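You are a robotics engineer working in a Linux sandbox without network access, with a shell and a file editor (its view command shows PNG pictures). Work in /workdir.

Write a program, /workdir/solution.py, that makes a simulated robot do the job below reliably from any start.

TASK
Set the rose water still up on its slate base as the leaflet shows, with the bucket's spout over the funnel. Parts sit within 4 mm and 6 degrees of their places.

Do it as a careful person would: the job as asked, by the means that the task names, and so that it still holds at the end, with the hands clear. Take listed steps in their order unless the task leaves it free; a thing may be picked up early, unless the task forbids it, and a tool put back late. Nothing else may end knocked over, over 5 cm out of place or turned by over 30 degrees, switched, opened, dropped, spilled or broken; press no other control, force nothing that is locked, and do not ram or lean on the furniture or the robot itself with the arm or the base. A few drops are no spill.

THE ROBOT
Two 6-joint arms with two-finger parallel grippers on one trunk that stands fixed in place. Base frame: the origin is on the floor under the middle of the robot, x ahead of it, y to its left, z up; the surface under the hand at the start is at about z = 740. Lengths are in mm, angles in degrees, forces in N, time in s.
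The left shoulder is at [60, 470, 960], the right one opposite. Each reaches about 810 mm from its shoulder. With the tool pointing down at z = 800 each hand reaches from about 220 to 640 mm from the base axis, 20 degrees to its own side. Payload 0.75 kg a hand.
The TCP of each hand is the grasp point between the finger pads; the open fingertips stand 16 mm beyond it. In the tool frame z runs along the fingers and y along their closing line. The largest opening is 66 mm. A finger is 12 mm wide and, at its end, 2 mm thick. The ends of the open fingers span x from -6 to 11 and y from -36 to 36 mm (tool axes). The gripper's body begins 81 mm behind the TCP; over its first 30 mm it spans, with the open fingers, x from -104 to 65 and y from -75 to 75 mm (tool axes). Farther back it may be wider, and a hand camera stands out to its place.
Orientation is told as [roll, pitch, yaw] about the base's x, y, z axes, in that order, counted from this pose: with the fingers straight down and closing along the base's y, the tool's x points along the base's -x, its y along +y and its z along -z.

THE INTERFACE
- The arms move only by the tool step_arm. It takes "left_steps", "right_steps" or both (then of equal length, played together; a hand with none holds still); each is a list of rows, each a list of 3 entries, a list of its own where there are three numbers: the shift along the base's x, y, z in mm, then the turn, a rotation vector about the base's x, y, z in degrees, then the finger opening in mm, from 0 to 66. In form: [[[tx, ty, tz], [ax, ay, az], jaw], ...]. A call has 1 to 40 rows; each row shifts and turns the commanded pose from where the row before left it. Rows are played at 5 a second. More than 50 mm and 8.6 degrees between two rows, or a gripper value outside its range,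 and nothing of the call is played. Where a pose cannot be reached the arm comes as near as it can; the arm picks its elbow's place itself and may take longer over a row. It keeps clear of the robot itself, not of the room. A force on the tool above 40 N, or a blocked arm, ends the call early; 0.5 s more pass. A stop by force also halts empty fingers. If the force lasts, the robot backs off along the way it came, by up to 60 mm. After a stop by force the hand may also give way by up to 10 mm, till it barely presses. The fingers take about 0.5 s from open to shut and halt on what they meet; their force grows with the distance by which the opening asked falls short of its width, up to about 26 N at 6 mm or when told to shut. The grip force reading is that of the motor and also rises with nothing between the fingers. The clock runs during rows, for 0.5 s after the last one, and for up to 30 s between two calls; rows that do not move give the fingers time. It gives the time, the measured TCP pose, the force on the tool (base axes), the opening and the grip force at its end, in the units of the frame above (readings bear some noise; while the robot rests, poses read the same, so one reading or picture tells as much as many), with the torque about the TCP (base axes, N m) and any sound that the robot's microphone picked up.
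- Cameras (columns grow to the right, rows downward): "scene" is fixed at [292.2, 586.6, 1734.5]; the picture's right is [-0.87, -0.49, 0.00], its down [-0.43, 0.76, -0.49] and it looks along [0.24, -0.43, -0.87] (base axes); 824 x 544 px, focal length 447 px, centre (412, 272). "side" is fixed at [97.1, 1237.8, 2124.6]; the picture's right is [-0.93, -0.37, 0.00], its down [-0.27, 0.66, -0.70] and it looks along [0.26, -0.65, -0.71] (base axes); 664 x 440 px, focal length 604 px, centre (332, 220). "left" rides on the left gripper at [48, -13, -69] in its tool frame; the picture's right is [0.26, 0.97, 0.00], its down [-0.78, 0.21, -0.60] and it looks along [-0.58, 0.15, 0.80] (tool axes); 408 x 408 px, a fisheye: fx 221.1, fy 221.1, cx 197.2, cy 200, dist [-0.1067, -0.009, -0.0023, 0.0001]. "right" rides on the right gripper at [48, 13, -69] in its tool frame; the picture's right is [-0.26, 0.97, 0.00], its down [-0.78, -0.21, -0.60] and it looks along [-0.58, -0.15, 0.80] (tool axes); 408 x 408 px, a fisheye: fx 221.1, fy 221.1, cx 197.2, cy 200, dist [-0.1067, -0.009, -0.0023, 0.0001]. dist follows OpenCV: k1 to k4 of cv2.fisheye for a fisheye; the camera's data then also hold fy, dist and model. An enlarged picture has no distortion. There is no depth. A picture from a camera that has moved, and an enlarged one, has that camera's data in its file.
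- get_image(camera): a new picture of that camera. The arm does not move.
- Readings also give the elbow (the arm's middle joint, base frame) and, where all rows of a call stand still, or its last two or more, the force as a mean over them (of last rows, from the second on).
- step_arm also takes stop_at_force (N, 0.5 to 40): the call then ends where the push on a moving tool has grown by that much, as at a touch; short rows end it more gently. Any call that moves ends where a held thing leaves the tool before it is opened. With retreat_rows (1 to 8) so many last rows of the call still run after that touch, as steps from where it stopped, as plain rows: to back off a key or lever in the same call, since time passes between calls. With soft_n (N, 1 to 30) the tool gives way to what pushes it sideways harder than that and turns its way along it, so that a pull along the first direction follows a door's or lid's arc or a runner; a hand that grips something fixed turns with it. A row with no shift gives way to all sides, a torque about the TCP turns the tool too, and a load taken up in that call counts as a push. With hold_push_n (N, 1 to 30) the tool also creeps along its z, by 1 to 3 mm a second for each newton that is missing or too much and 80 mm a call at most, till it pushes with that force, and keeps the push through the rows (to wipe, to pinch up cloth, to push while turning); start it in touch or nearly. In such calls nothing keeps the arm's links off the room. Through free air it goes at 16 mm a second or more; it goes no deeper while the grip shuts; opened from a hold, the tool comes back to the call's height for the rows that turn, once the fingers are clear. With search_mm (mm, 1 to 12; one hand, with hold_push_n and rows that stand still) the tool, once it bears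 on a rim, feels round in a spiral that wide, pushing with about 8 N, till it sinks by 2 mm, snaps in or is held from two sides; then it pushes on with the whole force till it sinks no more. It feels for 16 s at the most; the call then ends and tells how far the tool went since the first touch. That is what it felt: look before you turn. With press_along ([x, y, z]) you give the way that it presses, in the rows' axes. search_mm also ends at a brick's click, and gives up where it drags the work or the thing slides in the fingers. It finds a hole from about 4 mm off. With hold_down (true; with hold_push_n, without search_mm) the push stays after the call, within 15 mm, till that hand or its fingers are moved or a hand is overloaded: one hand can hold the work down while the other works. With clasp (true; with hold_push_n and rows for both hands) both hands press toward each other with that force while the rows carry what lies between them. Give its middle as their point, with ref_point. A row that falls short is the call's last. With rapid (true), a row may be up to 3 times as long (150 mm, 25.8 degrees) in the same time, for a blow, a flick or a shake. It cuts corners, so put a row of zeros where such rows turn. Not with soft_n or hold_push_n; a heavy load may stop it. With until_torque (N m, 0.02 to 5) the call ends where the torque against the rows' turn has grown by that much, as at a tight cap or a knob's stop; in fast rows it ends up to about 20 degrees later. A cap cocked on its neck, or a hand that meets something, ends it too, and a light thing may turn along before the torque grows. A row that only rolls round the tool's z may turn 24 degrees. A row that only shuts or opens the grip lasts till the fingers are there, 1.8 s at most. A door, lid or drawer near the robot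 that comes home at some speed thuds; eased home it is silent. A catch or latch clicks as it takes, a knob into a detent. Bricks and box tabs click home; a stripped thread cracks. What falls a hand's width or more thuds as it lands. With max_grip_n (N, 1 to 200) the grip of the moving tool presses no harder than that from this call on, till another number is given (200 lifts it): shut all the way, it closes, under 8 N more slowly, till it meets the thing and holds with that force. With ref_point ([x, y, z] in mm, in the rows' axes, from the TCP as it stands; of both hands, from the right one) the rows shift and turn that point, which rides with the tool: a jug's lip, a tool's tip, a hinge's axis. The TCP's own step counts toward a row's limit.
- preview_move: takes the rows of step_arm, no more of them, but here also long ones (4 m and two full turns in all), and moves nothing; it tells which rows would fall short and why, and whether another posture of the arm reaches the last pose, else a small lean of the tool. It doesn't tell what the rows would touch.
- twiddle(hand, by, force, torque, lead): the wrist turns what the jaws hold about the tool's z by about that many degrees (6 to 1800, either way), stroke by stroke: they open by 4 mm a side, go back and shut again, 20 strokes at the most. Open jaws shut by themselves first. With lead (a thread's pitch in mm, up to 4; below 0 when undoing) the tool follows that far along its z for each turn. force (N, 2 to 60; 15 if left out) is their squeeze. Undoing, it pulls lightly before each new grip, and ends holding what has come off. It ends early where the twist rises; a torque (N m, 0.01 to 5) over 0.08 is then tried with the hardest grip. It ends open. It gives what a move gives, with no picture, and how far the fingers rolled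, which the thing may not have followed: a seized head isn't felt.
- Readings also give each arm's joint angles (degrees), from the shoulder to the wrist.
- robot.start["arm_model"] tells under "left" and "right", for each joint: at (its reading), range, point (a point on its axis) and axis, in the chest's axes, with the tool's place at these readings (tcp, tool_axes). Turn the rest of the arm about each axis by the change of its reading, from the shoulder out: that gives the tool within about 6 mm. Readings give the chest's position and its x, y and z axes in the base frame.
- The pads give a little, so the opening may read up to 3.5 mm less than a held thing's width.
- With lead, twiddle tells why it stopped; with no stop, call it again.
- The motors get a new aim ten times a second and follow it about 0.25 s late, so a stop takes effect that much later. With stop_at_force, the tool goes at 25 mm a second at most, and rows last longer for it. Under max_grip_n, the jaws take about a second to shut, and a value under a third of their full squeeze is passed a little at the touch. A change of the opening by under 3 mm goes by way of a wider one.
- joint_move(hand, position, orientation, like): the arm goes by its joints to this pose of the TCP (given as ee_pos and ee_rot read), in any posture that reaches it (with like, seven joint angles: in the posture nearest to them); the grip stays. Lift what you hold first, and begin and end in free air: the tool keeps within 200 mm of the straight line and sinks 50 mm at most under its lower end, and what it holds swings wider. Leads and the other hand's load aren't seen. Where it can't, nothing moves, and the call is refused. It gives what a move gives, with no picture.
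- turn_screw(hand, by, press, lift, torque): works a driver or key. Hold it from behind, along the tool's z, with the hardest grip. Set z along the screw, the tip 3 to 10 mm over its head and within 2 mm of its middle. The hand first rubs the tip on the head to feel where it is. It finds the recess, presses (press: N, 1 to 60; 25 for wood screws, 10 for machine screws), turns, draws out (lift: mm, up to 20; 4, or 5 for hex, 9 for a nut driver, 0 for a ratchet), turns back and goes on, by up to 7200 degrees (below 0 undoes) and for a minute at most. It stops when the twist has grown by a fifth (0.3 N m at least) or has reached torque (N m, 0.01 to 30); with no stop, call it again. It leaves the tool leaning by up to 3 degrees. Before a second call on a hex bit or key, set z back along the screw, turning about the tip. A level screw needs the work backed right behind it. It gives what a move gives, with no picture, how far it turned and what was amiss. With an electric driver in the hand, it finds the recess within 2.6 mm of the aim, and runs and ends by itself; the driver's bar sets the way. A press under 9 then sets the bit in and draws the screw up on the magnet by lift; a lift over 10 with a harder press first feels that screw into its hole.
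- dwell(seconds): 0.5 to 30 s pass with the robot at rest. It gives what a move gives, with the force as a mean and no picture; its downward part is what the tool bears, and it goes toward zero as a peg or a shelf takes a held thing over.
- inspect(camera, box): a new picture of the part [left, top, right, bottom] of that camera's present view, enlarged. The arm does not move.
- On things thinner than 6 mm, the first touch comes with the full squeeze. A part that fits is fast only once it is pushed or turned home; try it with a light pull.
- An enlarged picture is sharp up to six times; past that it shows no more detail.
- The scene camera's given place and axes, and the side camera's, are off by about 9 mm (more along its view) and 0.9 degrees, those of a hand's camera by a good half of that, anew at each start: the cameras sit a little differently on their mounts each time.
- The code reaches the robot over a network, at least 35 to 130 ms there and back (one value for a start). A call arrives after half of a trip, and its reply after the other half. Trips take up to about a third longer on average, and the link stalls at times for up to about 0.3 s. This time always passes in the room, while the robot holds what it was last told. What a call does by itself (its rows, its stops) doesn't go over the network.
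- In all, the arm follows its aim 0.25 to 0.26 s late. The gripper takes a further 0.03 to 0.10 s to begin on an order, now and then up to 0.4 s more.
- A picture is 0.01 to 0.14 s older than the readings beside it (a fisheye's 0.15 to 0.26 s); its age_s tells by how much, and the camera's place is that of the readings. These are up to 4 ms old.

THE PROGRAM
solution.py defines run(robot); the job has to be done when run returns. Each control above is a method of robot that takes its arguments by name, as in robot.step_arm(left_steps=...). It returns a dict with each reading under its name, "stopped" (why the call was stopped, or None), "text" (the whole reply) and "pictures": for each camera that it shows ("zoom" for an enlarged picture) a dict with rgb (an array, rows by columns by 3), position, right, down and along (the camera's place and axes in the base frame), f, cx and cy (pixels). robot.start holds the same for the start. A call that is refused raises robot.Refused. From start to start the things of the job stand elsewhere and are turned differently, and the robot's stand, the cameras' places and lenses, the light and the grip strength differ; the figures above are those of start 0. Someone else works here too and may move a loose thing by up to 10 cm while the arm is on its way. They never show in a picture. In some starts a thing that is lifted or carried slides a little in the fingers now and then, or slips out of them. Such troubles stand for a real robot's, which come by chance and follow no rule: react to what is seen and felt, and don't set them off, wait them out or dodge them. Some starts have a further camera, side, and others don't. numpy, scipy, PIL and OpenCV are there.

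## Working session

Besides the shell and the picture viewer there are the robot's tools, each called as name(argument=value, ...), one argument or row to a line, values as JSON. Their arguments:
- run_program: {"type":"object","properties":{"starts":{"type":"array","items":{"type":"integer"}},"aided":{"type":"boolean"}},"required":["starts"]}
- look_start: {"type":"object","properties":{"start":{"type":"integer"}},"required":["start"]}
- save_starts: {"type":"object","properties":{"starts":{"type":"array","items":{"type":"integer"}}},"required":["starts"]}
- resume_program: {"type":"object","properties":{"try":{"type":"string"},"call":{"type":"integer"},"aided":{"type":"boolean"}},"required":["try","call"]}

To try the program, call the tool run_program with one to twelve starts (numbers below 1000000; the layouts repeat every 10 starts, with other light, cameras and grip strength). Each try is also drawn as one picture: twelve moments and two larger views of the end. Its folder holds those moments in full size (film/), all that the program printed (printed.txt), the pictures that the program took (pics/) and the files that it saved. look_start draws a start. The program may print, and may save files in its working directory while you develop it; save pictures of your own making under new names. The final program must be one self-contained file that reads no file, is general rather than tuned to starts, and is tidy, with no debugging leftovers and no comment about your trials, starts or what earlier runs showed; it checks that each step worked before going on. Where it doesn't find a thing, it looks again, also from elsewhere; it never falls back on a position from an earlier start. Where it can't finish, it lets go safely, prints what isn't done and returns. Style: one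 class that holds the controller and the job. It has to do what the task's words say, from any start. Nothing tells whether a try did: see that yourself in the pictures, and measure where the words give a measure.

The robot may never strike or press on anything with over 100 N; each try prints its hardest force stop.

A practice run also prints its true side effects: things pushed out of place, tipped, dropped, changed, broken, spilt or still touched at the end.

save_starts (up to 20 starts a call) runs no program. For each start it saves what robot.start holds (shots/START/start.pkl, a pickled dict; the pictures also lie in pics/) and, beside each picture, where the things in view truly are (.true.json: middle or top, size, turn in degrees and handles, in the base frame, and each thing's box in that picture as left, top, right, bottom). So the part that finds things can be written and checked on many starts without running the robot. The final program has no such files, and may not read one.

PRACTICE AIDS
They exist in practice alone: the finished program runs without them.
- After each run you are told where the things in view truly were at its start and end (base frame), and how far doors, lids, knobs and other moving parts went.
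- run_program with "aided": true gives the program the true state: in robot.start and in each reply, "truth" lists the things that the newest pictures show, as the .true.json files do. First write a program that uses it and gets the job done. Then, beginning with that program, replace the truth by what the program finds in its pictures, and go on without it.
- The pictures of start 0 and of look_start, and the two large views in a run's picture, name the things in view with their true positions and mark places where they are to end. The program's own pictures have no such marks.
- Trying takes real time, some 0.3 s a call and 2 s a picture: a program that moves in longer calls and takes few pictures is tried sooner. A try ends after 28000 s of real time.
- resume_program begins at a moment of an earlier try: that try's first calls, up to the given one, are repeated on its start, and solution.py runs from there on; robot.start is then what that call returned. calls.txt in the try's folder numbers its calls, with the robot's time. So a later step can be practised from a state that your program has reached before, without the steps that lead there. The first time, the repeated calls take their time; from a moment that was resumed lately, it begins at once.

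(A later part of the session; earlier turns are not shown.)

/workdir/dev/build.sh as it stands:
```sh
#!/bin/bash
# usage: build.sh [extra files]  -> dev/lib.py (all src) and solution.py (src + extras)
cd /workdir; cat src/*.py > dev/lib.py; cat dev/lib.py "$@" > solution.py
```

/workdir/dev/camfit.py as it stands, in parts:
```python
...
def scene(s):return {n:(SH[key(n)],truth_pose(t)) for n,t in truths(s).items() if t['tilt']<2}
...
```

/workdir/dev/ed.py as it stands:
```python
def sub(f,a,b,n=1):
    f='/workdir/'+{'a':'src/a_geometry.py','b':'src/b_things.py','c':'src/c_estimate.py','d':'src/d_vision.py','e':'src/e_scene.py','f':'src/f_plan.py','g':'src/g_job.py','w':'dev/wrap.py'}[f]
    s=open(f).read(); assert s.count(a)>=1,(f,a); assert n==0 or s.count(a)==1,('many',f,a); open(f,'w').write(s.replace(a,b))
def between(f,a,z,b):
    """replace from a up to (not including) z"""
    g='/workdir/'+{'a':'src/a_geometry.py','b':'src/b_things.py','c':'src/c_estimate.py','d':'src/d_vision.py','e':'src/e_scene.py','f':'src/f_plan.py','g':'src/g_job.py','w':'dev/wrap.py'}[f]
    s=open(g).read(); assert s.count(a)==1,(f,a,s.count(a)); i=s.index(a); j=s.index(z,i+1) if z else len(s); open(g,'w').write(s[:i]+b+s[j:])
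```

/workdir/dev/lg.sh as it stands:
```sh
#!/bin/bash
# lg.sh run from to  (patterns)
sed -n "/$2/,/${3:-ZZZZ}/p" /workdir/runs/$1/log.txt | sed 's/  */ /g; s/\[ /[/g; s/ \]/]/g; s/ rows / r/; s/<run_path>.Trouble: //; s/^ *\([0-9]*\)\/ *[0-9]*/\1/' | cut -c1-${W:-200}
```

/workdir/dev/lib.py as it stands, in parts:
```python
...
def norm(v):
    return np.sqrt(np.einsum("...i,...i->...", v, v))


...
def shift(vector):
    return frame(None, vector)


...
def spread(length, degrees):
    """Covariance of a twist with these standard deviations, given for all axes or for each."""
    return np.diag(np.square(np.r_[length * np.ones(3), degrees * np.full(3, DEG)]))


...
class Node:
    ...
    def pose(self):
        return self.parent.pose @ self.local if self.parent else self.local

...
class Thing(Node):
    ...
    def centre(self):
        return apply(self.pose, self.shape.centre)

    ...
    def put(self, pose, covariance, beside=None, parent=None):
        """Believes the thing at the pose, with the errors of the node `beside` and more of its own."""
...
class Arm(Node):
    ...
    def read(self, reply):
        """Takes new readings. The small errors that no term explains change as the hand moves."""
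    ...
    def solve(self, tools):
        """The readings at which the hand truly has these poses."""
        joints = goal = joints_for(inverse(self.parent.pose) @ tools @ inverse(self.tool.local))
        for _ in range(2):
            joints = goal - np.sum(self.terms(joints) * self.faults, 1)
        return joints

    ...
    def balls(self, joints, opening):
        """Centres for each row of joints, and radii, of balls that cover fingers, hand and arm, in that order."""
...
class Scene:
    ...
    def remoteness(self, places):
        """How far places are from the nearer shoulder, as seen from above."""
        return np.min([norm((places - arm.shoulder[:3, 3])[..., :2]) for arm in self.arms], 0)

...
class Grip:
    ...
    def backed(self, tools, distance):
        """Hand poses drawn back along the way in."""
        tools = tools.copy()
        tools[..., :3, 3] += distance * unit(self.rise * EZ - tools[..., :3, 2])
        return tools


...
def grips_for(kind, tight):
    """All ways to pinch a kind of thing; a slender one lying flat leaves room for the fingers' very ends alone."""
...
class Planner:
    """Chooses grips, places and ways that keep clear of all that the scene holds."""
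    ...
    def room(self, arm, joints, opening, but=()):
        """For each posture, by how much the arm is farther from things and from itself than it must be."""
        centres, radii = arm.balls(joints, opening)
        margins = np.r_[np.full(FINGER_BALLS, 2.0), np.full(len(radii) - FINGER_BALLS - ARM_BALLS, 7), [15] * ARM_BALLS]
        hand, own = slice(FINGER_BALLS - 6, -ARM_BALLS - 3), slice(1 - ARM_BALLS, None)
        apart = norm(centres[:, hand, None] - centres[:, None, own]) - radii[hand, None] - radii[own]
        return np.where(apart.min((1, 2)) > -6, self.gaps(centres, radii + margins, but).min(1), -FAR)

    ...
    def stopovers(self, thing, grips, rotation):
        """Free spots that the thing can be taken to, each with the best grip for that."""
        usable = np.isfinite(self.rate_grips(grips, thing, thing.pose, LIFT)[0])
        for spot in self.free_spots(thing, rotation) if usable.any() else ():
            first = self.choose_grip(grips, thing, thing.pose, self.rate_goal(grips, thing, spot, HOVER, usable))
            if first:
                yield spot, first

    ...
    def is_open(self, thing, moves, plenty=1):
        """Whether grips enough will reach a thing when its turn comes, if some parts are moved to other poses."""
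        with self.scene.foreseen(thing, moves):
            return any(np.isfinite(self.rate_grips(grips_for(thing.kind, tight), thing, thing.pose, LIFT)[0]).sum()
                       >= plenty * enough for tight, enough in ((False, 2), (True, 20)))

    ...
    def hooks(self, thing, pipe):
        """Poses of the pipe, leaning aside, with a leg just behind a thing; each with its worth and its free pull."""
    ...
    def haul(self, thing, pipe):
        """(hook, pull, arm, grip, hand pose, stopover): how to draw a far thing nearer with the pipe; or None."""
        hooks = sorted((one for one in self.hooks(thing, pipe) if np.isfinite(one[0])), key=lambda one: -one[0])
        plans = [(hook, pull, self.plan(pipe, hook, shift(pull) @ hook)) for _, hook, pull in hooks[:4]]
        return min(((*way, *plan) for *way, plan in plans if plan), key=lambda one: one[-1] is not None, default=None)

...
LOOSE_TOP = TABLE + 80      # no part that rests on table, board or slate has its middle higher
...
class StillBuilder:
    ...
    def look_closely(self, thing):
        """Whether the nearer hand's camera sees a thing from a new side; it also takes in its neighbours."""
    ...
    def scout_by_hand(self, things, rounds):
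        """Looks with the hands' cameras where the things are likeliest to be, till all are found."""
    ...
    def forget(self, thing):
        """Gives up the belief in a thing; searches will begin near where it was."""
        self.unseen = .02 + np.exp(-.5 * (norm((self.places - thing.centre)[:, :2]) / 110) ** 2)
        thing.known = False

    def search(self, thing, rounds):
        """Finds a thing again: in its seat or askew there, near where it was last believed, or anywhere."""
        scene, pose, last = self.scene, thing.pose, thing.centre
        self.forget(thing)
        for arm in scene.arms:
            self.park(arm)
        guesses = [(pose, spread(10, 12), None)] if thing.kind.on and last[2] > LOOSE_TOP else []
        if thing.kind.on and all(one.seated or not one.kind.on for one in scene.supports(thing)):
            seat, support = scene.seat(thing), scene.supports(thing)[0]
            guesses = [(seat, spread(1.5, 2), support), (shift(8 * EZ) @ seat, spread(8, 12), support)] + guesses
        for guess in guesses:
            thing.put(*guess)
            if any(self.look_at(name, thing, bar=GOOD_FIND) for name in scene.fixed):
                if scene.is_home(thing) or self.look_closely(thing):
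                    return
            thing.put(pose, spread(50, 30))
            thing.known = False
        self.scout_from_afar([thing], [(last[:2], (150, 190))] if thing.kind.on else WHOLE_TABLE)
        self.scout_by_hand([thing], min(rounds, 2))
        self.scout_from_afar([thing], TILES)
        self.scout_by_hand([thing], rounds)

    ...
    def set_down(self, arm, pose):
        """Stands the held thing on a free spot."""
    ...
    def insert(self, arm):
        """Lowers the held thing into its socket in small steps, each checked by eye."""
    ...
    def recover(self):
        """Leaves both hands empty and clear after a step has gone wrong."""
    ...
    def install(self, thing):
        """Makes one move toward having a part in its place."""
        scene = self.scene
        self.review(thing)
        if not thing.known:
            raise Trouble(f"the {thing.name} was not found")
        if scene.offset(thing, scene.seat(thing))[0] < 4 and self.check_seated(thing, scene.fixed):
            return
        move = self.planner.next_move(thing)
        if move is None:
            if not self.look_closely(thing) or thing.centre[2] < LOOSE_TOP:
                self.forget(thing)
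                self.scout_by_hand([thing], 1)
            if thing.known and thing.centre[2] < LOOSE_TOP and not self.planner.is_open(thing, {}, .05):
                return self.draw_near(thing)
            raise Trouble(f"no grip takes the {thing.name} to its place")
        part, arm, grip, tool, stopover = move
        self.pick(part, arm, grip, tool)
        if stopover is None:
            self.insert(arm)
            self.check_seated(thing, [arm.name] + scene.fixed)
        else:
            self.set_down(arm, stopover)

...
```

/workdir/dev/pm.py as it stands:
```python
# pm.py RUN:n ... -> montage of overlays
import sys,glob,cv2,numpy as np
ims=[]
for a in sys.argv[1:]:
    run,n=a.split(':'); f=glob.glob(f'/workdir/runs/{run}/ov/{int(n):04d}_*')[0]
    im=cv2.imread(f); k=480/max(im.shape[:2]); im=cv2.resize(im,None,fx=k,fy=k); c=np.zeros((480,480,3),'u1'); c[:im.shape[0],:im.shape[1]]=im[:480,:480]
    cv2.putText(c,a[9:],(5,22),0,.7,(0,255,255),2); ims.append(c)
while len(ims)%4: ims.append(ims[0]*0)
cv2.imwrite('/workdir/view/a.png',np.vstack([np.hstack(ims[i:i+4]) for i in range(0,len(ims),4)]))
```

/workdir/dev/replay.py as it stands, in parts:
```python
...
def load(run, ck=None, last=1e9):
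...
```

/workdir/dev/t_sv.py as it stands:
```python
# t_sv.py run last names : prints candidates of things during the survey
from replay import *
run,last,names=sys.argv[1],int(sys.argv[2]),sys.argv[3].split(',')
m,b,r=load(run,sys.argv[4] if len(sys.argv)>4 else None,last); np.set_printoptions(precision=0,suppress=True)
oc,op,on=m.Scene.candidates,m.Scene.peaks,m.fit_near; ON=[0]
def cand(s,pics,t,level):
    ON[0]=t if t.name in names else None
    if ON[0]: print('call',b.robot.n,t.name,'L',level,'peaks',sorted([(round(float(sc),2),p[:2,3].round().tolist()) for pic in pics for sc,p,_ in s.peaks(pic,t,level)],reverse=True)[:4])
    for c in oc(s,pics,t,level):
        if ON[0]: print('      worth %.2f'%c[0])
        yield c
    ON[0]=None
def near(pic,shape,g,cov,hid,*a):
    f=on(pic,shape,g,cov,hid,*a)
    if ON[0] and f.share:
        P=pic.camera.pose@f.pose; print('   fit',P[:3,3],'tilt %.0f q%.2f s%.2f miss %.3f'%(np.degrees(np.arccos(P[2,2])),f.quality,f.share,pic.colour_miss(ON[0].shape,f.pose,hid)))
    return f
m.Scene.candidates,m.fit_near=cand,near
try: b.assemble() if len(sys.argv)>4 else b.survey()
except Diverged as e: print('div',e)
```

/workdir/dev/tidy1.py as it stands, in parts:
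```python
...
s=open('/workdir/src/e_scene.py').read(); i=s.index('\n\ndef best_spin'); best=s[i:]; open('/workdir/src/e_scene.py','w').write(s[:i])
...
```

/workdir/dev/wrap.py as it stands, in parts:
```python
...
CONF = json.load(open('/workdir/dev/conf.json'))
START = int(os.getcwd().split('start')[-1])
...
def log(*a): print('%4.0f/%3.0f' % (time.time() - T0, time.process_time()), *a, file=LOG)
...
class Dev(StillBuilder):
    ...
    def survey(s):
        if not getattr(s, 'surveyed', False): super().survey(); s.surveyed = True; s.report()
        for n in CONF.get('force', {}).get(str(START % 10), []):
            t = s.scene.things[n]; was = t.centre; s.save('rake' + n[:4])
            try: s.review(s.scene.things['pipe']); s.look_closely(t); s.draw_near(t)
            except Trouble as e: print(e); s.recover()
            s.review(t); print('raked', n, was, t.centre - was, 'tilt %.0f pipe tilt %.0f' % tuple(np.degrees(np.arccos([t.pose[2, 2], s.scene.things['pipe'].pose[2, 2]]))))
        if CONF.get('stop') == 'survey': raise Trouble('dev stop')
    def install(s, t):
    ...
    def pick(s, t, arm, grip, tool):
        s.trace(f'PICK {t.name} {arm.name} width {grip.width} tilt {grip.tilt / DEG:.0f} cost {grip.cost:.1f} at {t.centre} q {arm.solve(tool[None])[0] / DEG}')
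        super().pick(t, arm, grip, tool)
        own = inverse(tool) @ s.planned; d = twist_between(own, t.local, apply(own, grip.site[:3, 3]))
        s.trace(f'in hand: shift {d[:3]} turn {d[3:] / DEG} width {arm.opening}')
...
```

```bash
cd /workdir/dev; export OMP_NUM_THREADS=1 OPENBLAS_NUM_THREADS=1; python t_sv.py 032_start191 11 sieve,basket; python t_sv.py 032_start196 11 sieve,basket; cd ..; W=150 dev/lg.sh 032_start192 'CHECKPOINT dome ' 'CHECKPOINT dome4' | grep -v "^ *[0-9/ ]*#" | cut -c1-150 | head -120
```

```text
call 11 sieve L 0 peaks [(0.59, [452.0, 229.0]), (0.48, [636.0, 48.0]), (0.42, [684.0, 346.0]), (0.41, [326.0, -439.0])]
   fit [452. 228. 744.] tilt 1 q0.80 s1.00 miss 0.120
      worth 2.42
   fit [636.  47. 735.] tilt 7 q0.51 s1.00 miss 0.137
   fit [679. 345. 750.] tilt 18 q0.47 s1.00 miss 0.079
      worth 0.98
   fit [ 326. -439.  739.] tilt 5 q0.33 s1.00 miss 0.021
      worth 0.57
call 11 basket L 0 peaks [(0.46, [446.0, 238.0]), (0.42, [624.0, 63.0]), (0.35, [711.0, -319.0]), (0.31, [362.0, 430.0])]
   fit [452. 230. 731.] tilt 6 q0.67 s1.00 miss 0.141
   fit [626.  57. 729.] tilt 2 q0.57 s1.00 miss 0.030
      worth 2.02
   fit [ 705. -313.  747.] tilt 11 q0.35 s1.00 miss 0.114
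   fit [362. 434. 751.] tilt 7 q0.32 s1.00 miss 0.116
div (12, 'inspect')
call 11 sieve L 0 peaks [(0.52, [302.0, 490.0]), (0.39, [338.0, -156.0]), (0.36, [579.0, 63.0]), (0.36, [546.0, 343.0])]
   fit [302. 490. 746.] tilt 2 q0.80 s1.00 miss 0.017
      worth 2.95
   fit [ 339. -154.  746.] tilt 19 q0.37 s1.00 miss 0.100
   fit [591.  66. 745.] tilt 29 q0.29 s1.00 miss 0.063
   fit [544. 345. 759.] tilt 5 q0.29 s1.00 miss 0.074
call 11 basket L 0 peaks [(0.51, [326.0, 340.0]), (0.32, [546.0, 223.0]), (0.32, [491.0, 490.0]), (0.32, [338.0, -144.0])]
   fit [326. 342. 751.] tilt 1 q0.71 s1.00 miss 0.047
      worth 2.77
div (12, 'inspect')
404 >> CHECKPOINT dome call 268
406 0269_scene | dome + q0.65 s1.00 x1 d0.2
406 planned dome ('dome', None)
406 0270_scene | slate + q0.77 s0.74 x4 d0.0 | bottle + q0.71 s1.00 x2 d0.0 | funnel + q0.51 s0.59 x1 d0.0 | pillar + q0.69 s1.00 x0 d0.1 | bucket + q
406 >> PICK dome left width 58 tilt 105 cost 2.4 at [635.9 203.9 769.1] q [-22.9 56.6 56.1 -7.5 47.4 -16.2]
411 0272_left | dome + q0.67 s1.00 x1 d0.1
416 0274_left | dome + q0.66 s1.00 x0 d0.0
416 0279_left | dome + q0.56 s0.98 x0 d0.2
416 >> in hand: shift [0.4 -0. -0.1] turn [0. 0. 0.2] width 57.1
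419 >> TROUBLE the left arm stopped in row 17 (left hand): the held thing left the tool; the commanded pose is now the measured one
419 0281_left | dome - q0.04 s0.65
419 >> TROUBLE the dome left the fingers
423 0284_scene | slate + q0.72 s0.73 x12 d0.0
424 0285_side | slate + q0.61 s0.74 x24 d0.0
425 0286_scene | burner ? q0.31 s0.10
425 0287_side | burner + q0.45 s0.14 x1 d0.0
426 0288_scene | stand ? q0.27 s0.28
427 0289_side | stand ? q0.33 s0.36
427 0290_scene | pot + q0.81 s0.54 x1 d0.0
428 0291_side | pot + q0.84 s0.58 x1 d0.0
429 0292_scene | column + q0.64 s0.81 x1 d0.1
430 0293_side | column + q0.61 s0.81 x2 d0.1
430 0294_scene | basket + q0.90 s0.44 x1 d0.1
430 0295_side | basket + q0.92 s0.47 x1 d0.1
430 >> STILL burn 0.6/0.1/0.2 wick 0.4/-0.0/0.5 stan 0.7/0.4/0.2 pot 0.4/0.2/0.1 siev 0.5/0.1/0.0 colu 0.9/0.2/0.3 bask 0.9/-0.1/0.2
430 >> CHECKPOINT dome2 call 295
432 0296_scene | slate + q0.79 s0.74 x4 d0.0 | bottle + q0.71 s1.00 x2 d0.0 | funnel + q0.66 s1.00 x0 d0.0 | pillar + q0.69 s1.00 x0 d0.0 | bucket + q
433 0297_scene | dome - q0.09 s0.82
433 0298_side | dome - q0.02 s0.63
434 0299_scene | dome - q0.09 s0.85
434 0300_side | dome - q0.03 s0.78
435 0301_scene | dome - q0.07 s1.00
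435 0302_side | dome - q0.13 s1.00
437 0303_scene | slate + q0.80 s0.75 x3 d0.0 | boiler + q0.84 s0.78 x0 d0.0 | cooler + q0.63 s0.49 x0 d0.0 | leaflet + q0.59 s0.57 x1 d0.2 | burner ? 
441 0304_side | slate + q0.77 s0.74 x7 d0.0 | boiler + q0.93 s0.33 x1 d0.0 | cooler + q0.64 s0.55 x0 d0.0 | leaflet + q0.81 s0.65 x1 d0.1 | stand + q0
447 0306_left | slate + q0.80 s0.80 x2 d0.0 | boiler + q0.77 s0.53 x5 d0.1 | leaflet + q0.76 s0.40 x1 d0.2 | stand - q0.30 s0.62 | pot + q0.76 s0.50 x
449 0309_right | slate + q0.53 s0.55 x2 d0.0 | cooler + q0.67 s0.37 x2 d0.0 | leaflet + q0.49 s0.51 x0 d0.0 | stand + q0.39 s0.61 x6 d0.0 | pot + q0.5
449 0310_right | dome - q0.31 s1.00
449 >> found dome L2 [744.6 54.6 773.6] tilt 72 q0.47 -> False 0.47
456 0312_scene | cooler + q0.60 s0.84 x0 d0.0 | bottle + q0.71 s1.00 x1 d0.0 | funnel + q0.75 s1.00 x0 d0.0 | pillar + q0.73 s1.00 x0 d0.0 | bucket + 
456 0313_scene | slate + q0.78 s0.75 x4 d0.0 | boiler + q0.82 s0.64 x0 d0.0 | cooler + q0.64 s0.85 x0 d0.0 | leaflet + q0.92 s0.16 x1 d0.1 | burner ? 
456 0314_scene | boiler + q0.87 s1.00 x0 d0.0 | leaflet + q0.58 s0.48 x1 d0.1
457 0315_scene | cooler + q0.63 s0.86 x0 d0.0 | pillar + q0.71 s1.00 x0 d0.0 | coil + q0.78 s0.71 x1 d0.0
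457 0316_scene | slate + q0.81 s0.74 x3 d0.0 | boiler + q0.81 s0.67 x0 d0.0 | cooler + q0.66 s0.39 x1 d0.0 | leaflet + q0.53 s0.71 x0 d0.0 | burner ? 
464 0317_scene | boiler + q0.85 s0.84 x0 d0.0 | leaflet + q0.58 s0.73 x1 d0.1
465 0318_side | cooler + q0.65 s0.87 x1 d0.0 | bottle + q0.73 s1.00 x1 d0.1 | funnel + q0.76 s1.00 x1 d0.1 | pillar + q0.83 s1.00 x1 d0.1 | bucket + q
465 0319_side | slate + q0.78 s0.75 x5 d0.0 | boiler + q0.80 s0.67 x3 d0.0 | cooler + q0.58 s0.78 x1 d0.0 | leaflet + q0.87 s0.36 x1 d0.1 | stand + q0
465 0320_side | boiler + q0.82 s1.00 x1 d0.0 | leaflet + q0.87 s0.51 x1 d0.2
466 0321_side | cooler + q0.61 s0.71 x0 d0.0 | pillar + q0.82 s1.00 x1 d0.1 | coil + q0.83 s1.00 x0 d0.0
466 0322_side | slate + q0.78 s0.74 x6 d0.0 | boiler + q0.94 s0.25 x0 d0.0 | cooler + q0.69 s0.47 x2 d0.0 | leaflet + q0.78 s0.71 x1 d0.1 | stand + q0
473 0323_side | boiler + q0.84 s1.00 x1 d0.0 | leaflet + q0.78 s0.75 x1 d0.1
478 0325_left | slate + q0.83 s0.65 x0 d0.0 | boiler + q0.95 s0.32 x0 d0.0 | leaflet + q0.89 s0.33 x1 d0.0 | pipe + q0.82 s0.37 x4 d0.0
479 0327_left | slate + q0.79 s0.66 x5 d0.0 | boiler + q0.92 s0.41 x5 d0.0 | leaflet + q0.72 s0.79 x1 d0.0
479 0328_left | dome - q0.23 s0.94
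479 >> found dome L1 [729.7 50.4 769.] tilt 137 q0.42 -> False 0.42
488 0331_right | slate + q0.66 s0.72 x1 d0.0 | cooler + q0.59 s0.46 x5 d0.2 | leaflet + q0.43 s0.57 x0 d0.0 | stand + q0.42 s0.49 x18 d0.0 | pot + q0.
493 0333_right | slate + q0.69 s0.43 x4 d0.0 | cooler + q0.67 s0.54 x1 d0.0 | stand ? q0.54 s0.13 | pot + q0.59 s0.40 x4 d0.0 | sieve ? q0.00 s0.00 | 
499 0336_right | slate + q0.74 s0.72 x1 d0.0 | cooler + q0.67 s0.49 x10 d0.0 | leaflet + q0.63 s0.29 x0 d0.1 | stand ? q0.30 s0.24 | pot + q0.80 s0.41
504 0339_left | slate + q0.74 s0.69 x2 d0.0 | boiler + q0.90 s0.15 x7 d0.0 | leaflet + q0.82 s0.46 x1 d0.0
504 ends pillar q0.68 other 0.36 
509 0342_right | cooler + q0.60 s0.56 x3 d0.1 | bottle + q0.58 s1.00 x25 d0.1 | pillar + q0.68 s0.98 x2 d0.1 | coil + q0.72 s1.00 x1 d0.0
515 0345_left | boiler + q0.81 s0.59 x2 d0.0 | leaflet + q0.77 s0.51 x2 d0.0
519 0348_right | slate + q0.65 s0.51 x2 d0.0 | cooler + q0.64 s0.50 x1 d0.1 | stand + q0.37 s0.57 x4 d0.0 | pot + q0.60 s0.61 x0 d0.0 | column + q0.87
526 0350_right | cooler + q0.55 s0.74 x1 d0.0 | bottle + q0.53 s0.98 x0 d0.0 | funnel + q0.62 s1.00 x1 d0.1 | bucket + q0.59 s0.84 x1 d0.1
532 0353_left | boiler ? q0.00 s0.00 | leaflet + q0.72 s0.68 x1 d0.1
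538 0356_right | slate + q0.73 s0.78 x0 d0.0 | cooler + q0.59 s0.63 x4 d0.0 | leaflet + q0.81 s0.31 x1 d0.1 | stand + q0.40 s0.53 x3 d0.0 | pot + q0.7
541 0359_left | boiler + q0.90 s0.25 x6 d0.0 | leaflet + q0.74 s0.56 x1 d0.1
542 0361_left | slate + q0.73 s0.39 x1 d0.0 | boiler + q0.84 s0.93 x1 d0.0 | leaflet + q0.57 s0.69 x1 d0.0
542 >> TROUBLE the dome was not found
544 0363_scene | slate + q0.72 s0.73 x11 d0.0
545 0364_side | slate + q0.60 s0.74 x22 d0.0
546 0365_scene | burner ? q0.21 s0.11
547 0366_side | burner + q0.44 s0.15 x2 d0.0
547 0367_scene | stand ? q0.33 s0.27
548 0368_side | stand ? q0.36 s0.36
548 0369_scene | pot + q0.78 s0.56 x1 d0.0
549 0370_side | pot + q0.85 s0.56 x0 d0.0
550 0371_scene | column + q0.61 s0.81 x1 d0.0
550 0372_side | column + q0.60 s0.83 x0 d0.0
551 0373_scene | basket + q0.90 s0.43 x0 d0.0
551 0374_side | basket + q0.96 s0.46 x1 d0.0
551 >> STILL burn 0.7/0.1/0.2 wick 0.4/-0.0/0.5 stan 0.6/0.2/0.2 pot 0.3/0.3/0.1 siev 0.5/0.1/0.0 colu 0.8/0.3/0.2 bask 0.9/-0.1/0.3
551 >> CHECKPOINT dome3 call 374
553 0375_scene | slate + q0.79 s0.74 x4 d0.0 | bottle + q0.71 s1.00 x2 d0.0 | funnel + q0.68 s1.00 x0 d0.0 | pillar + q0.68 s1.00 x0 d0.0 | bucket + q
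553 0376_scene | dome - q0.09 s0.82
554 0377_side | dome - q0.02 s0.65
554 0378_scene | dome - q0.06 s0.78
555 0379_side | dome - q0.05 s0.93
557 0380_scene | slate + q0.81 s0.74 x3 d0.0 | boiler + q0.83 s0.64 x0 d0.0 | cooler + q0.86 s0.13 x3 d0.0 | leaflet + q0.49 s0.90 x0 d0.0
561 0381_side | slate + q0.75 s0.74 x7 d0.0 | boiler + q0.94 s0.23 x0 d0.0 | cooler + q0.65 s0.26 x4 d0.0 | leaflet + q0.81 s0.79 x1 d0.1
563 0383_left | slate + q0.75 s0.50 x0 d0.0 | boiler + q0.93 s0.27 x1 d0.0 | leaflet + q0.75 s0.78 x1 d0.0 | burner ? q0.40 s0.05 | stand ? q0.37 s0.3
563 0384_left | dome + q0.58 s0.71 x2 d1.0
563 >> found dome L1 [733.2 63.4 767.7] tilt 115 q0.42 -> True 0.58
567 planned dome NOTHING
572 0386_left | dome + q0.66 s0.77 x3 d0.7
573 0388_left | slate + q0.76 s0.58 x1 d0.0 | boiler + q0.91 s0.15 x0 d0.0 | leaflet + q0.80 s0.30 x1 d0.0 | stand ? q0.00 s0.00 | pot ? q0.00 s0.00 |
573 >> TROUBLE no grip takes the dome to its place
576 0390_scene | slate + q0.72 s0.73 x10 d0.0
577 0391_side | slate + q0.60 s0.74 x21 d0.0
578 0392_scene | burner ? q0.33 s0.10
578 0393_side | burner ? q0.39 s0.16
579 0394_scene | stand ? q0.37 s0.29
580 0395_side | stand ? q0.34 s0.36
580 0396_scene | pot + q0.81 s0.56 x1 d0.0
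581 0397_side | pot + q0.85 s0.57 x0 d0.0
582 0398_scene | column + q0.62 s0.80 x0 d0.0
582 0399_side | column + q0.61 s0.82 x0 d0.0
583 0400_scene | basket + q0.89 s0.43 x0 d0.0
583 0401_side | basket + q0.90 s0.46 x1 d0.0
583 >> STILL burn 0.7/0.1/0.2 wick 0.4/-0.0/0.5 stan 0.6/0.2/0.2 pot 0.2/0.3/0.1 siev 0.5/0.1/0.0 colu 0.9/0.3/0.2 bask 0.9/-0.1/0.3
583 >> CHECKPOINT dome4 call 401
```

View /workdir/runs/032_start192/film.png

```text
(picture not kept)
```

```bash
cd /workdir; python dev/pm.py 032_start192:310 032_start192:328 032_start192:384 032_start192:386 032_start192:388 032_start192:309 032_start192:327 032_start192:304; W=170 dev/lg.sh 032_start188 'CHECKPOINT wick ' | grep "PICK\|planned\|TROUBLE\|haul\|found\|wick ho [-+?]" | sed -E 's/\| (slate|boiler|cooler|leaflet|stand|pot|sieve|column|basket|dome|burner|pipe|coil|bucket)[^|]*//g' | cut -c1-150 | head -70
```

```text
194 planned wick holder NOTHING
200 0131_left | wick ho + q0.64 s0.95 x0 d0.1 
201 0134_left | wick ho - q0.42 s0.86
201 >> found wick holder L0 [640.4 466.9 755.9] tilt 31 q0.33 -> False 0.33
201 0135_left | wick ho - q0.42 s0.87
201 >> found wick holder L0 [642. 468.7 754.] tilt 13 q0.31 -> False 0.31
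202 0136_left | wick ho + q0.64 s0.89 x0 d3.3
202 >> found wick holder L1 [649.1 476. 748.1] tilt 91 q0.51 -> True 0.64
203 haul wick holder [646.1 475.5 749.4] None
203 >> TROUBLE the wick holder is out of reach
212 planned wick holder NOTHING
216 0145_left | wick ho + q0.54 s0.98 x4 d2.8 
217 >> TROUBLE no grip takes the wick holder to its place
229 0155_scene | wick ho ? q0.16 s0.56
229 0156_side | wick ho ? q0.21 s0.53
230 0157_scene | wick ho ? q0.27 s0.23
232 0158_side | wick ho - q0.05 s1.00
233 0160_scene | wick ho - q0.43 s0.92
233 >> found wick holder L0 [644.8 471.6 753.9] tilt 9 q0.38 -> False 0.38
235 0161_scene | wick ho - q0.44 s0.92
235 >> found wick holder L0 [644.7 471.5 754.] tilt 11 q0.38 -> False 0.38
236 0162_scene | wick ho + q0.68 s0.95 x0 d0.2
236 >> found wick holder L1 [648.9 476.3 748.] tilt 91 q0.66 -> True 0.68
238 planned wick holder NOTHING
243 0164_left | wick ho + q0.62 s0.94 x2 d0.4 
244 0167_left | wick ho - q0.37 s1.00
244 >> found wick holder L0 [645.1 474.8 753.9] tilt 25 q0.38 -> False 0.38
245 0168_left | wick ho - q0.37 s1.00
245 >> found wick holder L0 [645.3 474.8 753.8] tilt 26 q0.39 -> False 0.39
245 0169_left | wick ho - q0.36 s1.00
245 >> found wick holder L0 [641.5 472.8 761.2] tilt 25 q0.39 -> False 0.39
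246 0170_left | wick ho - q0.35 s0.99
246 >> found wick holder L0 [641.4 472.7 761.3] tilt 23 q0.39 -> False 0.39
247 0171_left | wick ho - q0.36 s0.96
247 >> found wick holder L0 [641.4 472.7 761.4] tilt 24 q0.38 -> False 0.38
247 0172_left | wick ho - q0.38 s0.97
247 >> found wick holder L0 [645.2 474.8 753.8] tilt 26 q0.39 -> False 0.39
248 0173_left | wick ho - q0.37 s0.96
248 >> found wick holder L0 [645.1 474.7 753.8] tilt 25 q0.38 -> False 0.38
248 0174_left | wick ho - q0.38 s1.00
248 >> found wick holder L0 [641.2 472.6 761.4] tilt 22 q0.38 -> False 0.38
249 0175_left | wick ho + q0.64 s0.94 x3 d3.4
249 >> found wick holder L1 [648.3 476.5 748.7] tilt 101 q0.45 -> True 0.64
249 >> TROUBLE no grip takes the wick holder to its place
258 planned wick holder ('wick holder', array([421.4, 69.6, 748.4]))
258 >> PICK wick holder left width 16 tilt -115 cost 4.2 at [646.6 477. 751.6] q [-9.7 65.1 43.4 31.9 74.8 114.7]
263 0184_left | wick ho + q0.64 s1.00 x11 d2.1 
263 >> TROUBLE the wick holder needs another grip
286 planned wick holder ('wick holder', array([463.4, 21.3, 747.9]))
286 >> PICK wick holder left width 16 tilt 95 cost 5.4 at [648.3 476.3 750.9] q [-0.9 64.2 40.3 7. 73.5 -52.4]
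293 0193_left | wick ho + q0.54 s1.00 x3 d0.7 
293 0195_left | wick ho + q0.59 s1.00 x5 d2.3
293 >> TROUBLE the wick holder needs another grip
302 planned wick holder ('wick holder', array([421.5, 49.5, 748.]))
302 >> PICK wick holder left width 16 tilt 100 cost 5.4 at [649.9 474.8 748.8] q [-3.9 70.2 29.6 15.5 81.8 -55.7]
305 0204_left | wick ho + q0.58 s1.00 x1 d0.4 
305 >> TROUBLE the wick holder needs another grip
314 planned wick holder NOTHING
320 0213_left | wick ho + q0.63 s1.00 x0 d0.2 
321 >> TROUBLE no grip takes the wick holder to its place
331 0223_scene | wick ho ? q0.19 s0.54
332 0224_side | wick ho ? q0.22 s0.52
332 0225_scene | wick ho - q0.18 s0.62
333 0226_side | wick ho - q0.07 s0.93
335 0228_scene | wick ho - q0.45 s0.94
335 >> found wick holder L0 [646.9 469.6 753.6] tilt 3 q0.38 -> False 0.38
335 0229_scene | wick ho - q0.43 s0.94
335 >> found wick holder L0 [646.8 469.5 753.8] tilt 3 q0.37 -> False 0.37
336 0230_scene | wick ho - q0.45 s0.95
336 >> found wick holder L0 [646.8 469.5 753.8] tilt 3 q0.38 -> False 0.38
```

View /workdir/view/a.png

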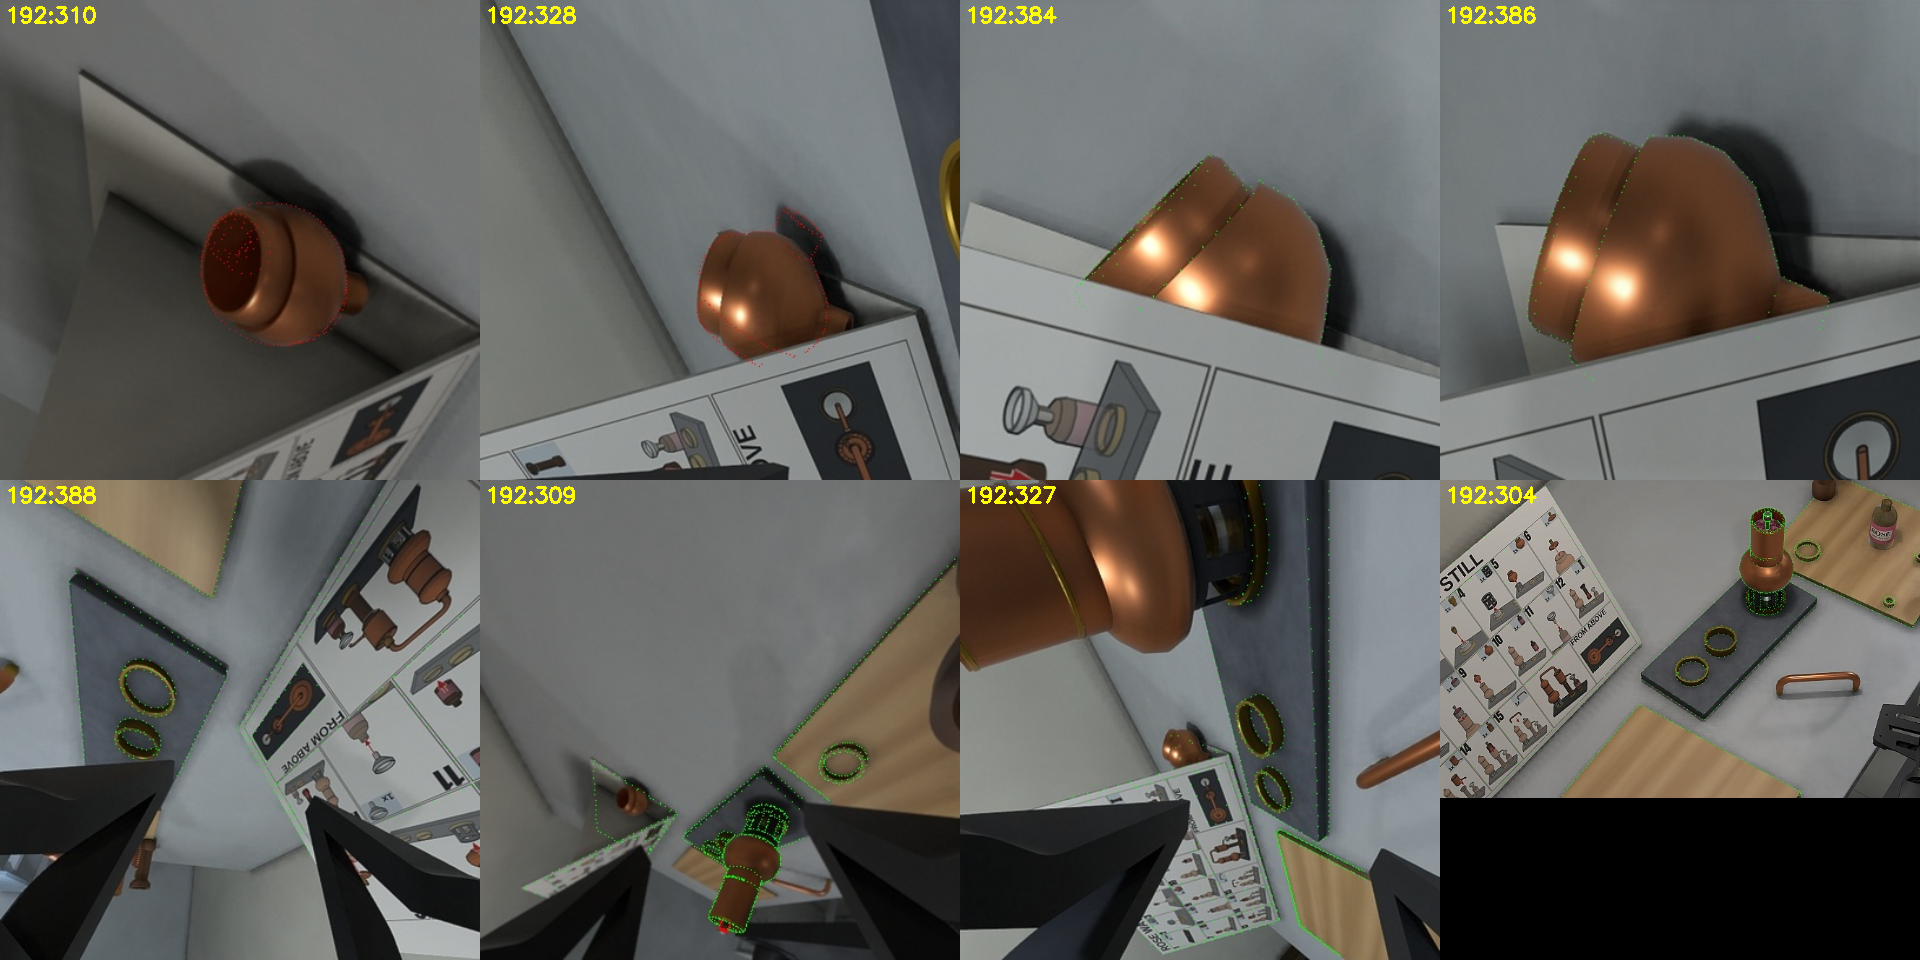

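```bash
cd /workdir/dev; export OMP_NUM_THREADS=1 OPENBLAS_NUM_THREADS=1; cat > /tmp/t6.py <<'E'
import sys; sys.path.insert(0,'/workdir/dev')
from replay import *
import time
m,b,r=load('032_start192','dome3',386)
t=b.scene.things['dome']; pipe=b.scene.things['pipe']
try: b.install(t)
except Diverged as e: print(e)
t.known=True
print(t.centre,t.pose[:3,2], b.scene.things['leaflet'].pose, b.scene.remoteness(t.centre))
print('open',b.planner.is_open(t,{},.05))
t0=time.time(); hs=list(b.planner.hooks(t,pipe)); print(len(hs),[(round(h[0],1),h[2].round()) for h in hs],time.time()-t0)
print(b.planner.haul(t,pipe))
for rough in (3,1):
    b.scene.things['leaflet'].kind.rough=rough
    print(rough,'open',b.planner.is_open(t,{},.05)); hs=list(b.planner.hooks(t,pipe)); print(len(hs),[(round(h[0],1),h[2].round()) for h in hs])
b.scene.things['leaflet'].known=False
print('none open',b.planner.is_open(t,{},.05)); hs=list(b.planner.hooks(t,pipe)); print(len(hs),[(round(h[0],1),h[2].round()) for h in hs if np.isfinite(h[0])])
E
python /tmp/t6.py
```

```text
(387, 'step_arm')
[733.8  62.5 767.8] [-0.7  0.5 -0.5] [[ -0.1   1.   -0.  664. ]
 [ -1.   -0.1   0.  272.4]
 [  0.    0.    1.  740.1]
 [  0.    0.    0.    1. ]] 787.4097846189278
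open False
0 [] 0.5246131420135498
None
3 open False
11 [(np.float64(-inf), array([ -0., 100.,  -0.])), (np.float64(-inf), array([-0., 60., -0.])), (np.float64(-inf), array([ -0., 100.,  -0.])), (np.float64(-inf), array([-0., 60., -0.])), (np.float64(-inf), array([-19.,  88.,  -0.])), (np.float64(-inf), array([-12.,  59.,  -0.])), (np.float64(-inf), array([-20.,  46.,  -0.])), (np.float64(-inf), array([-12.,  27.,  -0.])), (np.float64(-inf), array([-18.,  24.,  -0.])), (np.float64(-inf), array([-74., -67.,  -0.])), (np.float64(-inf), array([-59., -81.,  -0.]))]
1 open False
16 [(np.float64(-inf), array([ -0., 100.,  -0.])), (np.float64(-inf), array([-0., 60., -0.])), (np.float64(-inf), array([ -0., 100.,  -0.])), (np.float64(-inf), array([-0., 60., -0.])), (np.float64(-inf), array([-21.,  98.,  -0.])), (np.float64(-inf), array([-12.,  59.,  -0.])), (np.float64(-inf), array([-24.,  55.,  -0.])), (np.float64(-inf), array([-16.,  37.,  -0.])), (np.float64(-inf), array([-18.,  24.,  -0.])), (np.float64(-inf), array([-30.,  -3.,  -0.])), (np.float64(-inf), array([-38., -12.,  -0.])), (np.float64(-inf), array([-69., -40.,  -0.])), (np.float64(-inf), array([-43., -25.,  -0.])), (np.float64(-inf), array([-74., -67.,  -0.])), (np.float64(-inf), array([-59., -81.,  -0.])), (np.float64(-inf), array([-59., -81.,  -0.]))]
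none open False
40 [(np.float64(14.8), array([ -0., 100.,  -0.])), (np.float64(11.6), array([-0., 60., -0.])), (np.float64(14.9), array([-21.,  98.,  -0.])), (np.float64(9.9), array([-12.,  59.,  -0.])), (np.float64(17.4), array([-41.,  91.,  -0.])), (np.float64(11.1), array([-24.,  55.,  -0.])), (np.float64(19.0), array([-41.,  91.,  -0.])), (np.float64(12.7), array([-24.,  55.,  -0.])), (np.float64(20.9), array([-59.,  81.,  -0.])), (np.float64(13.9), array([-35.,  49.,  -0.])), (np.float64(21.6), array([-59.,  81.,  -0.])), (np.float64(14.5), array([-35.,  49.,  -0.])), (np.float64(22.6), array([-74.,  67.,  -0.])), (np.float64(15.0), array([-45.,  40.,  -0.])), (np.float64(22.6), array([-74.,  67.,  -0.])), (np.float64(15.5), array([-45.,  40.,  -0.])), (np.float64(22.9), array([-87.,  50.,  -0.])), (np.float64(15.7), array([-52.,  30.,  -0.])), (np.float64(8.5), array([-35.,  20.,  -0.])), (np.float64(11.8), array([-48.,  15.,  -0.])), (np.float64(9.5), array([-29.,   9.,  -0.])), (np.float64(7.3), array([-40.,   4.,  -0.])), (np.float64(10.6), array([-38., -12.,  -0.])), (np.float64(10.5), array([-43., -25.,  -0.]))]
```

```bash
cd /workdir; cat > dev/slips.py <<'E'
import re,glob,numpy as np
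rows=[];n=0
for f in sorted(glob.glob('/workdir/runs/0*/log.txt')):
    L=open(f).read().split('\n'); part=None; n+=any('CHECKPOINT pipe' in l for l in L)
    for i,l in enumerate(L):
        if 'PICK' in l: part=re.search(r'PICK (.*) (left|right) width (\S+) tilt (\S+)',l).groups()
        if re.search(r'#\d+ .*held thing left',l) and part:
            p=np.array(re.search(r'pos \[([^\]]*)\]',l).group(1).split(),float); row=re.search(r'rows (\d+).*row (\d+)',l).groups()
            q=None
            for k in L[i+1:]:
                if 'PICK' in k and part[0] not in k: break
                mm=re.search(r'PICK '+part[0]+r'.* at \[([^\]]*)\]',k)
                if mm: q=np.array(mm.group(1).split(),float); break
            rows.append((part[0],f.split('/')[3],p,q,row,part[2:]))
print(n,'runs',len(rows),'slips')
for r in sorted(rows,key=lambda r:r[2][2]):
    print(r[0][:6],r[1][9:],r[2].round().astype(int),'/'.join(r[4][::-1]),'NONE' if r[3] is None else '%d'%np.linalg.norm((r[3]-r[2])[:2]),end=' | ')
E
python dev/slips.py
```

```text
108 runs 35 slips
burner 143 [513 -32 801] 8/8 NONE | burner 72 [ 352 -140  803] 10/10 7 | burner 126 [400  54 804] 9/9 5 | pillar 64 [ 623 -664  809] 1/40 80 | burner 47 [400  14 820] 30/30 717 | pipe 150 [ 475 -402  827] 9/10 11 | basket 126 [397 102 828] 15/22 90 | pipe 142 [357  17 829] 10/10 9 | pipe 198 [450 -78 836] 10/40 NONE | dome 89 [346  97 838] 10/10 454 | dome 200 [368   7 839] 10/10 8 | stand 77 [595 284 839] 10/10 10 | column 129 [593 114 841] 10/10 5 | column 190 [447 371 848] 9/9 2 | column 148 [477 415 848] 10/10 5 | dome 128 [462 576 848] 9/9 12 | column 137 [620 178 852] 10/10 8 | burner 155 [347 126 861] 12/40 27 | coil 95 [ 476 -245  864] 9/9 59 | column 155 [477 296 865] 16/40 154 | pipe 190 [352 -14 872] 6/40 NONE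 | bottle 155 [ 568 -420  876] 10/26 75 | stand 190 [556 301 890] 14/35 91 | dome 192 [582  30 893] 17/40 NONE | pillar 168 [442  14 903] 32/34 106 | bucket 124 [ 488 -290  904] 12/36 35 | pillar 122 [ 576 -392  915] 10/10 13 | basket 137 [546 242 918] 9/32 43 | coil 83 [ 435 -258  939] 9/28 122 | column 77 [501  65 962] 13/26 64 | pipe 155 [ 364 -206  966] 11/29 65 | bucket 153 [ 528 -256  979] 27/34 152 | pot 136 [ 465   90 1017] 12/37 72 | pipe 198 [ 460  -54 1107] 22/40 205 | bucket 198 [ 470  -41 1157] 21/40 98 | 
```

```bash
cd /workdir; export OMP_NUM_THREADS=1 OPENBLAS_NUM_THREADS=1; ls runs/032_start188/*.pkl; cat > /tmp/t7.py <<'E'
import sys; sys.path.insert(0,'/workdir/dev')
from replay import *
for ck in ('wick4','wick5','wick6'):
    m,b,r=load('032_start188',ck)
    t=b.scene.things['wick holder']
    o=m.Planner.rate
    def rate(s,arm,tools,grip,thing,lift,leeway=0.):
        x=o(s,arm,tools,grip,thing,lift,leeway)
        if leeway:
            print(ck,x,thing.centre,thing.pose[:3,2]*10)
            for poses, opening in ((tools, grip.opening), (grip.backed(tools, 45), grip.opening),(m.shift(m.EZ * lift) @ tools, grip.width), (tools, grip.width)):
                q=arm.solve(poses); c,rr=arm.balls(q,opening)
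                print('    ',q/m.DEG,s.room(arm,q,opening,[thing]),s.room(arm,q,opening,[thing,s.scene.things['leaflet']]), (c[0,:,2]-rr).min())
        return x
    m.Planner.rate=rate
    try: b.install(t)
    except (Diverged,m.Trouble) as e: print(e)
E
python /tmp/t7.py
```

```text
runs/032_start188/ck_burner.pkl
runs/032_start188/ck_rakewick.pkl
runs/032_start188/ck_wick.pkl
runs/032_start188/ck_wick2.pkl
runs/032_start188/ck_wick3.pkl
runs/032_start188/ck_wick4.pkl
runs/032_start188/ck_wick5.pkl
runs/032_start188/ck_wick6.pkl
runs/032_start188/ck_wick7.pkl
runs/032_start188/ck_wick8.pkl
runs/032_start188/ck_wick9.pkl
runs/032_start188/rec.pkl
runs/032_start188/start.pkl
wick4 [-inf] [648.3 476.2 750.9] [6.3 7.7 0. ]
     [[-11.5  81.8  12.5  36.8  95.4 124. ]] [-1.9] [-1.9] 740.0789559065644
     [[-12.4  77.6  12.5  37.   99.3 125.7]] [30.] [30.] 783.6805414164655
     [[-11.5  78.8  12.5  37.   97.9 125.7]] [23.3] [23.3] 774.2571249585142
     [[-11.5  81.8  12.5  36.8  95.4 124. ]] [-0.6] [-0.6] 742.6231872894509
the wick holder needs another grip
wick5 [0.9] [648.6 475.7 750.5] [6.3 7.7 0.1]
     [[ -0.5  62.3  44.3   5.9  69.8 -51.9]] [-1.4] [-1.4] 745.6068917078579
     [[ -0.6  58.   44.    5.8  74.3 -51.7]] [30.] [30.] 790.5816277386275
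     [[ -0.5  59.5  43.7   5.8  73.2 -51.7]] [26.8] [26.8] 777.8127472670569
     [[ -0.5  62.3  44.3   5.9  69.8 -51.9]] [1.8] [1.8] 745.8127440515765
wick5 [-inf] [649.9 474.8 748.8] [6.3 7.7 0. ]
     [[ -3.8  78.9  12.5  15.5  98.4 -52.9]] [-2.4] [-2.4] 741.0868513494862
     [[ -4.1  74.9  12.5  15.6 102.4 -52.2]] [30.] [30.] 784.047374401784
     [[ -3.8  76.   12.5  15.6 101.2 -52.2]] [22.4] [22.4] 773.3431891878922
     [[ -3.8  78.9  12.5  15.5  98.4 -52.9]] [-6.7] [-6.7] 742.5639478569725
the wick holder needs another grip
wick6 [-inf] [650.2 474.7 748.5] [6.3 7.7 0. ]
     [[ -4.3  78.8  12.5  17.   92.4 -53.8]] [-2.] [-2.] 741.0970539392364
     [[ -4.7  74.6  12.5  17.   96.5 -53. ]] [30.] [30.] 785.7232796962459
     [[ -4.4  75.8  12.5  17.   95.3 -53. ]] [23.1] [23.1] 774.0621448502262
     [[ -4.3  78.8  12.5  17.   92.4 -53.8]] [0.2] [0.2] 742.161589685895
the wick holder needs another grip
```

```bash
cd /workdir; export OMP_NUM_THREADS=1 OPENBLAS_NUM_THREADS=1; python - <<'E'
import sys; sys.path.insert(0,'/workdir/dev')
from ed import *
sub('g','''            if not self.look_closely(thing) or thing.centre[2] < LOOSE_TOP:
                self.forget(thing)
                self.scout_by_hand([thing], 1)
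''','''            self.reconsider(thing)
''')
sub('g','''    def search(self, thing, rounds):''','''    def reconsider(self, thing):
        """Finds a loose thing afresh from close by, in case it lies otherwise than it seemed to."""
        seen, pose = self.look_closely(thing), thing.pose
        if not seen or thing.centre[2] < LOOSE_TOP:
            self.forget(thing)
            self.scout_by_hand([thing], 1)
        if seen and not thing.known:
            thing.put(pose, spread(3, 3))

    def search(self, thing, rounds):''')
sub('w','''        if CONF.get('stop') == 'survey':''','''        if START in CONF.get('ends', []):
            t = s.scene.things['wick holder']; s.look_closely(t); Dev.planned = t.pose.copy()
            spot, first = next(s.planner.stopovers(t, [g for g in grips_for(t.kind, True) if g.width == 27], t.pose[:3, :3]))
            try: s.pick(t, *first[1:]); s.set_down(first[1], spot); print('by ends', spot[:3, 3], t.centre, t.known)
            except Trouble as e: print(e); s.recover()
        if CONF.get('stop') == 'survey':''')
E
echo '{"limit":3600,"ends":[205]}' > dev/conf.json; dev/build.sh dev/wrap.py; rm -rf runs/022_*/pics runs/029_*/pics runs/030_*/pics
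```

```text
(no output)
```

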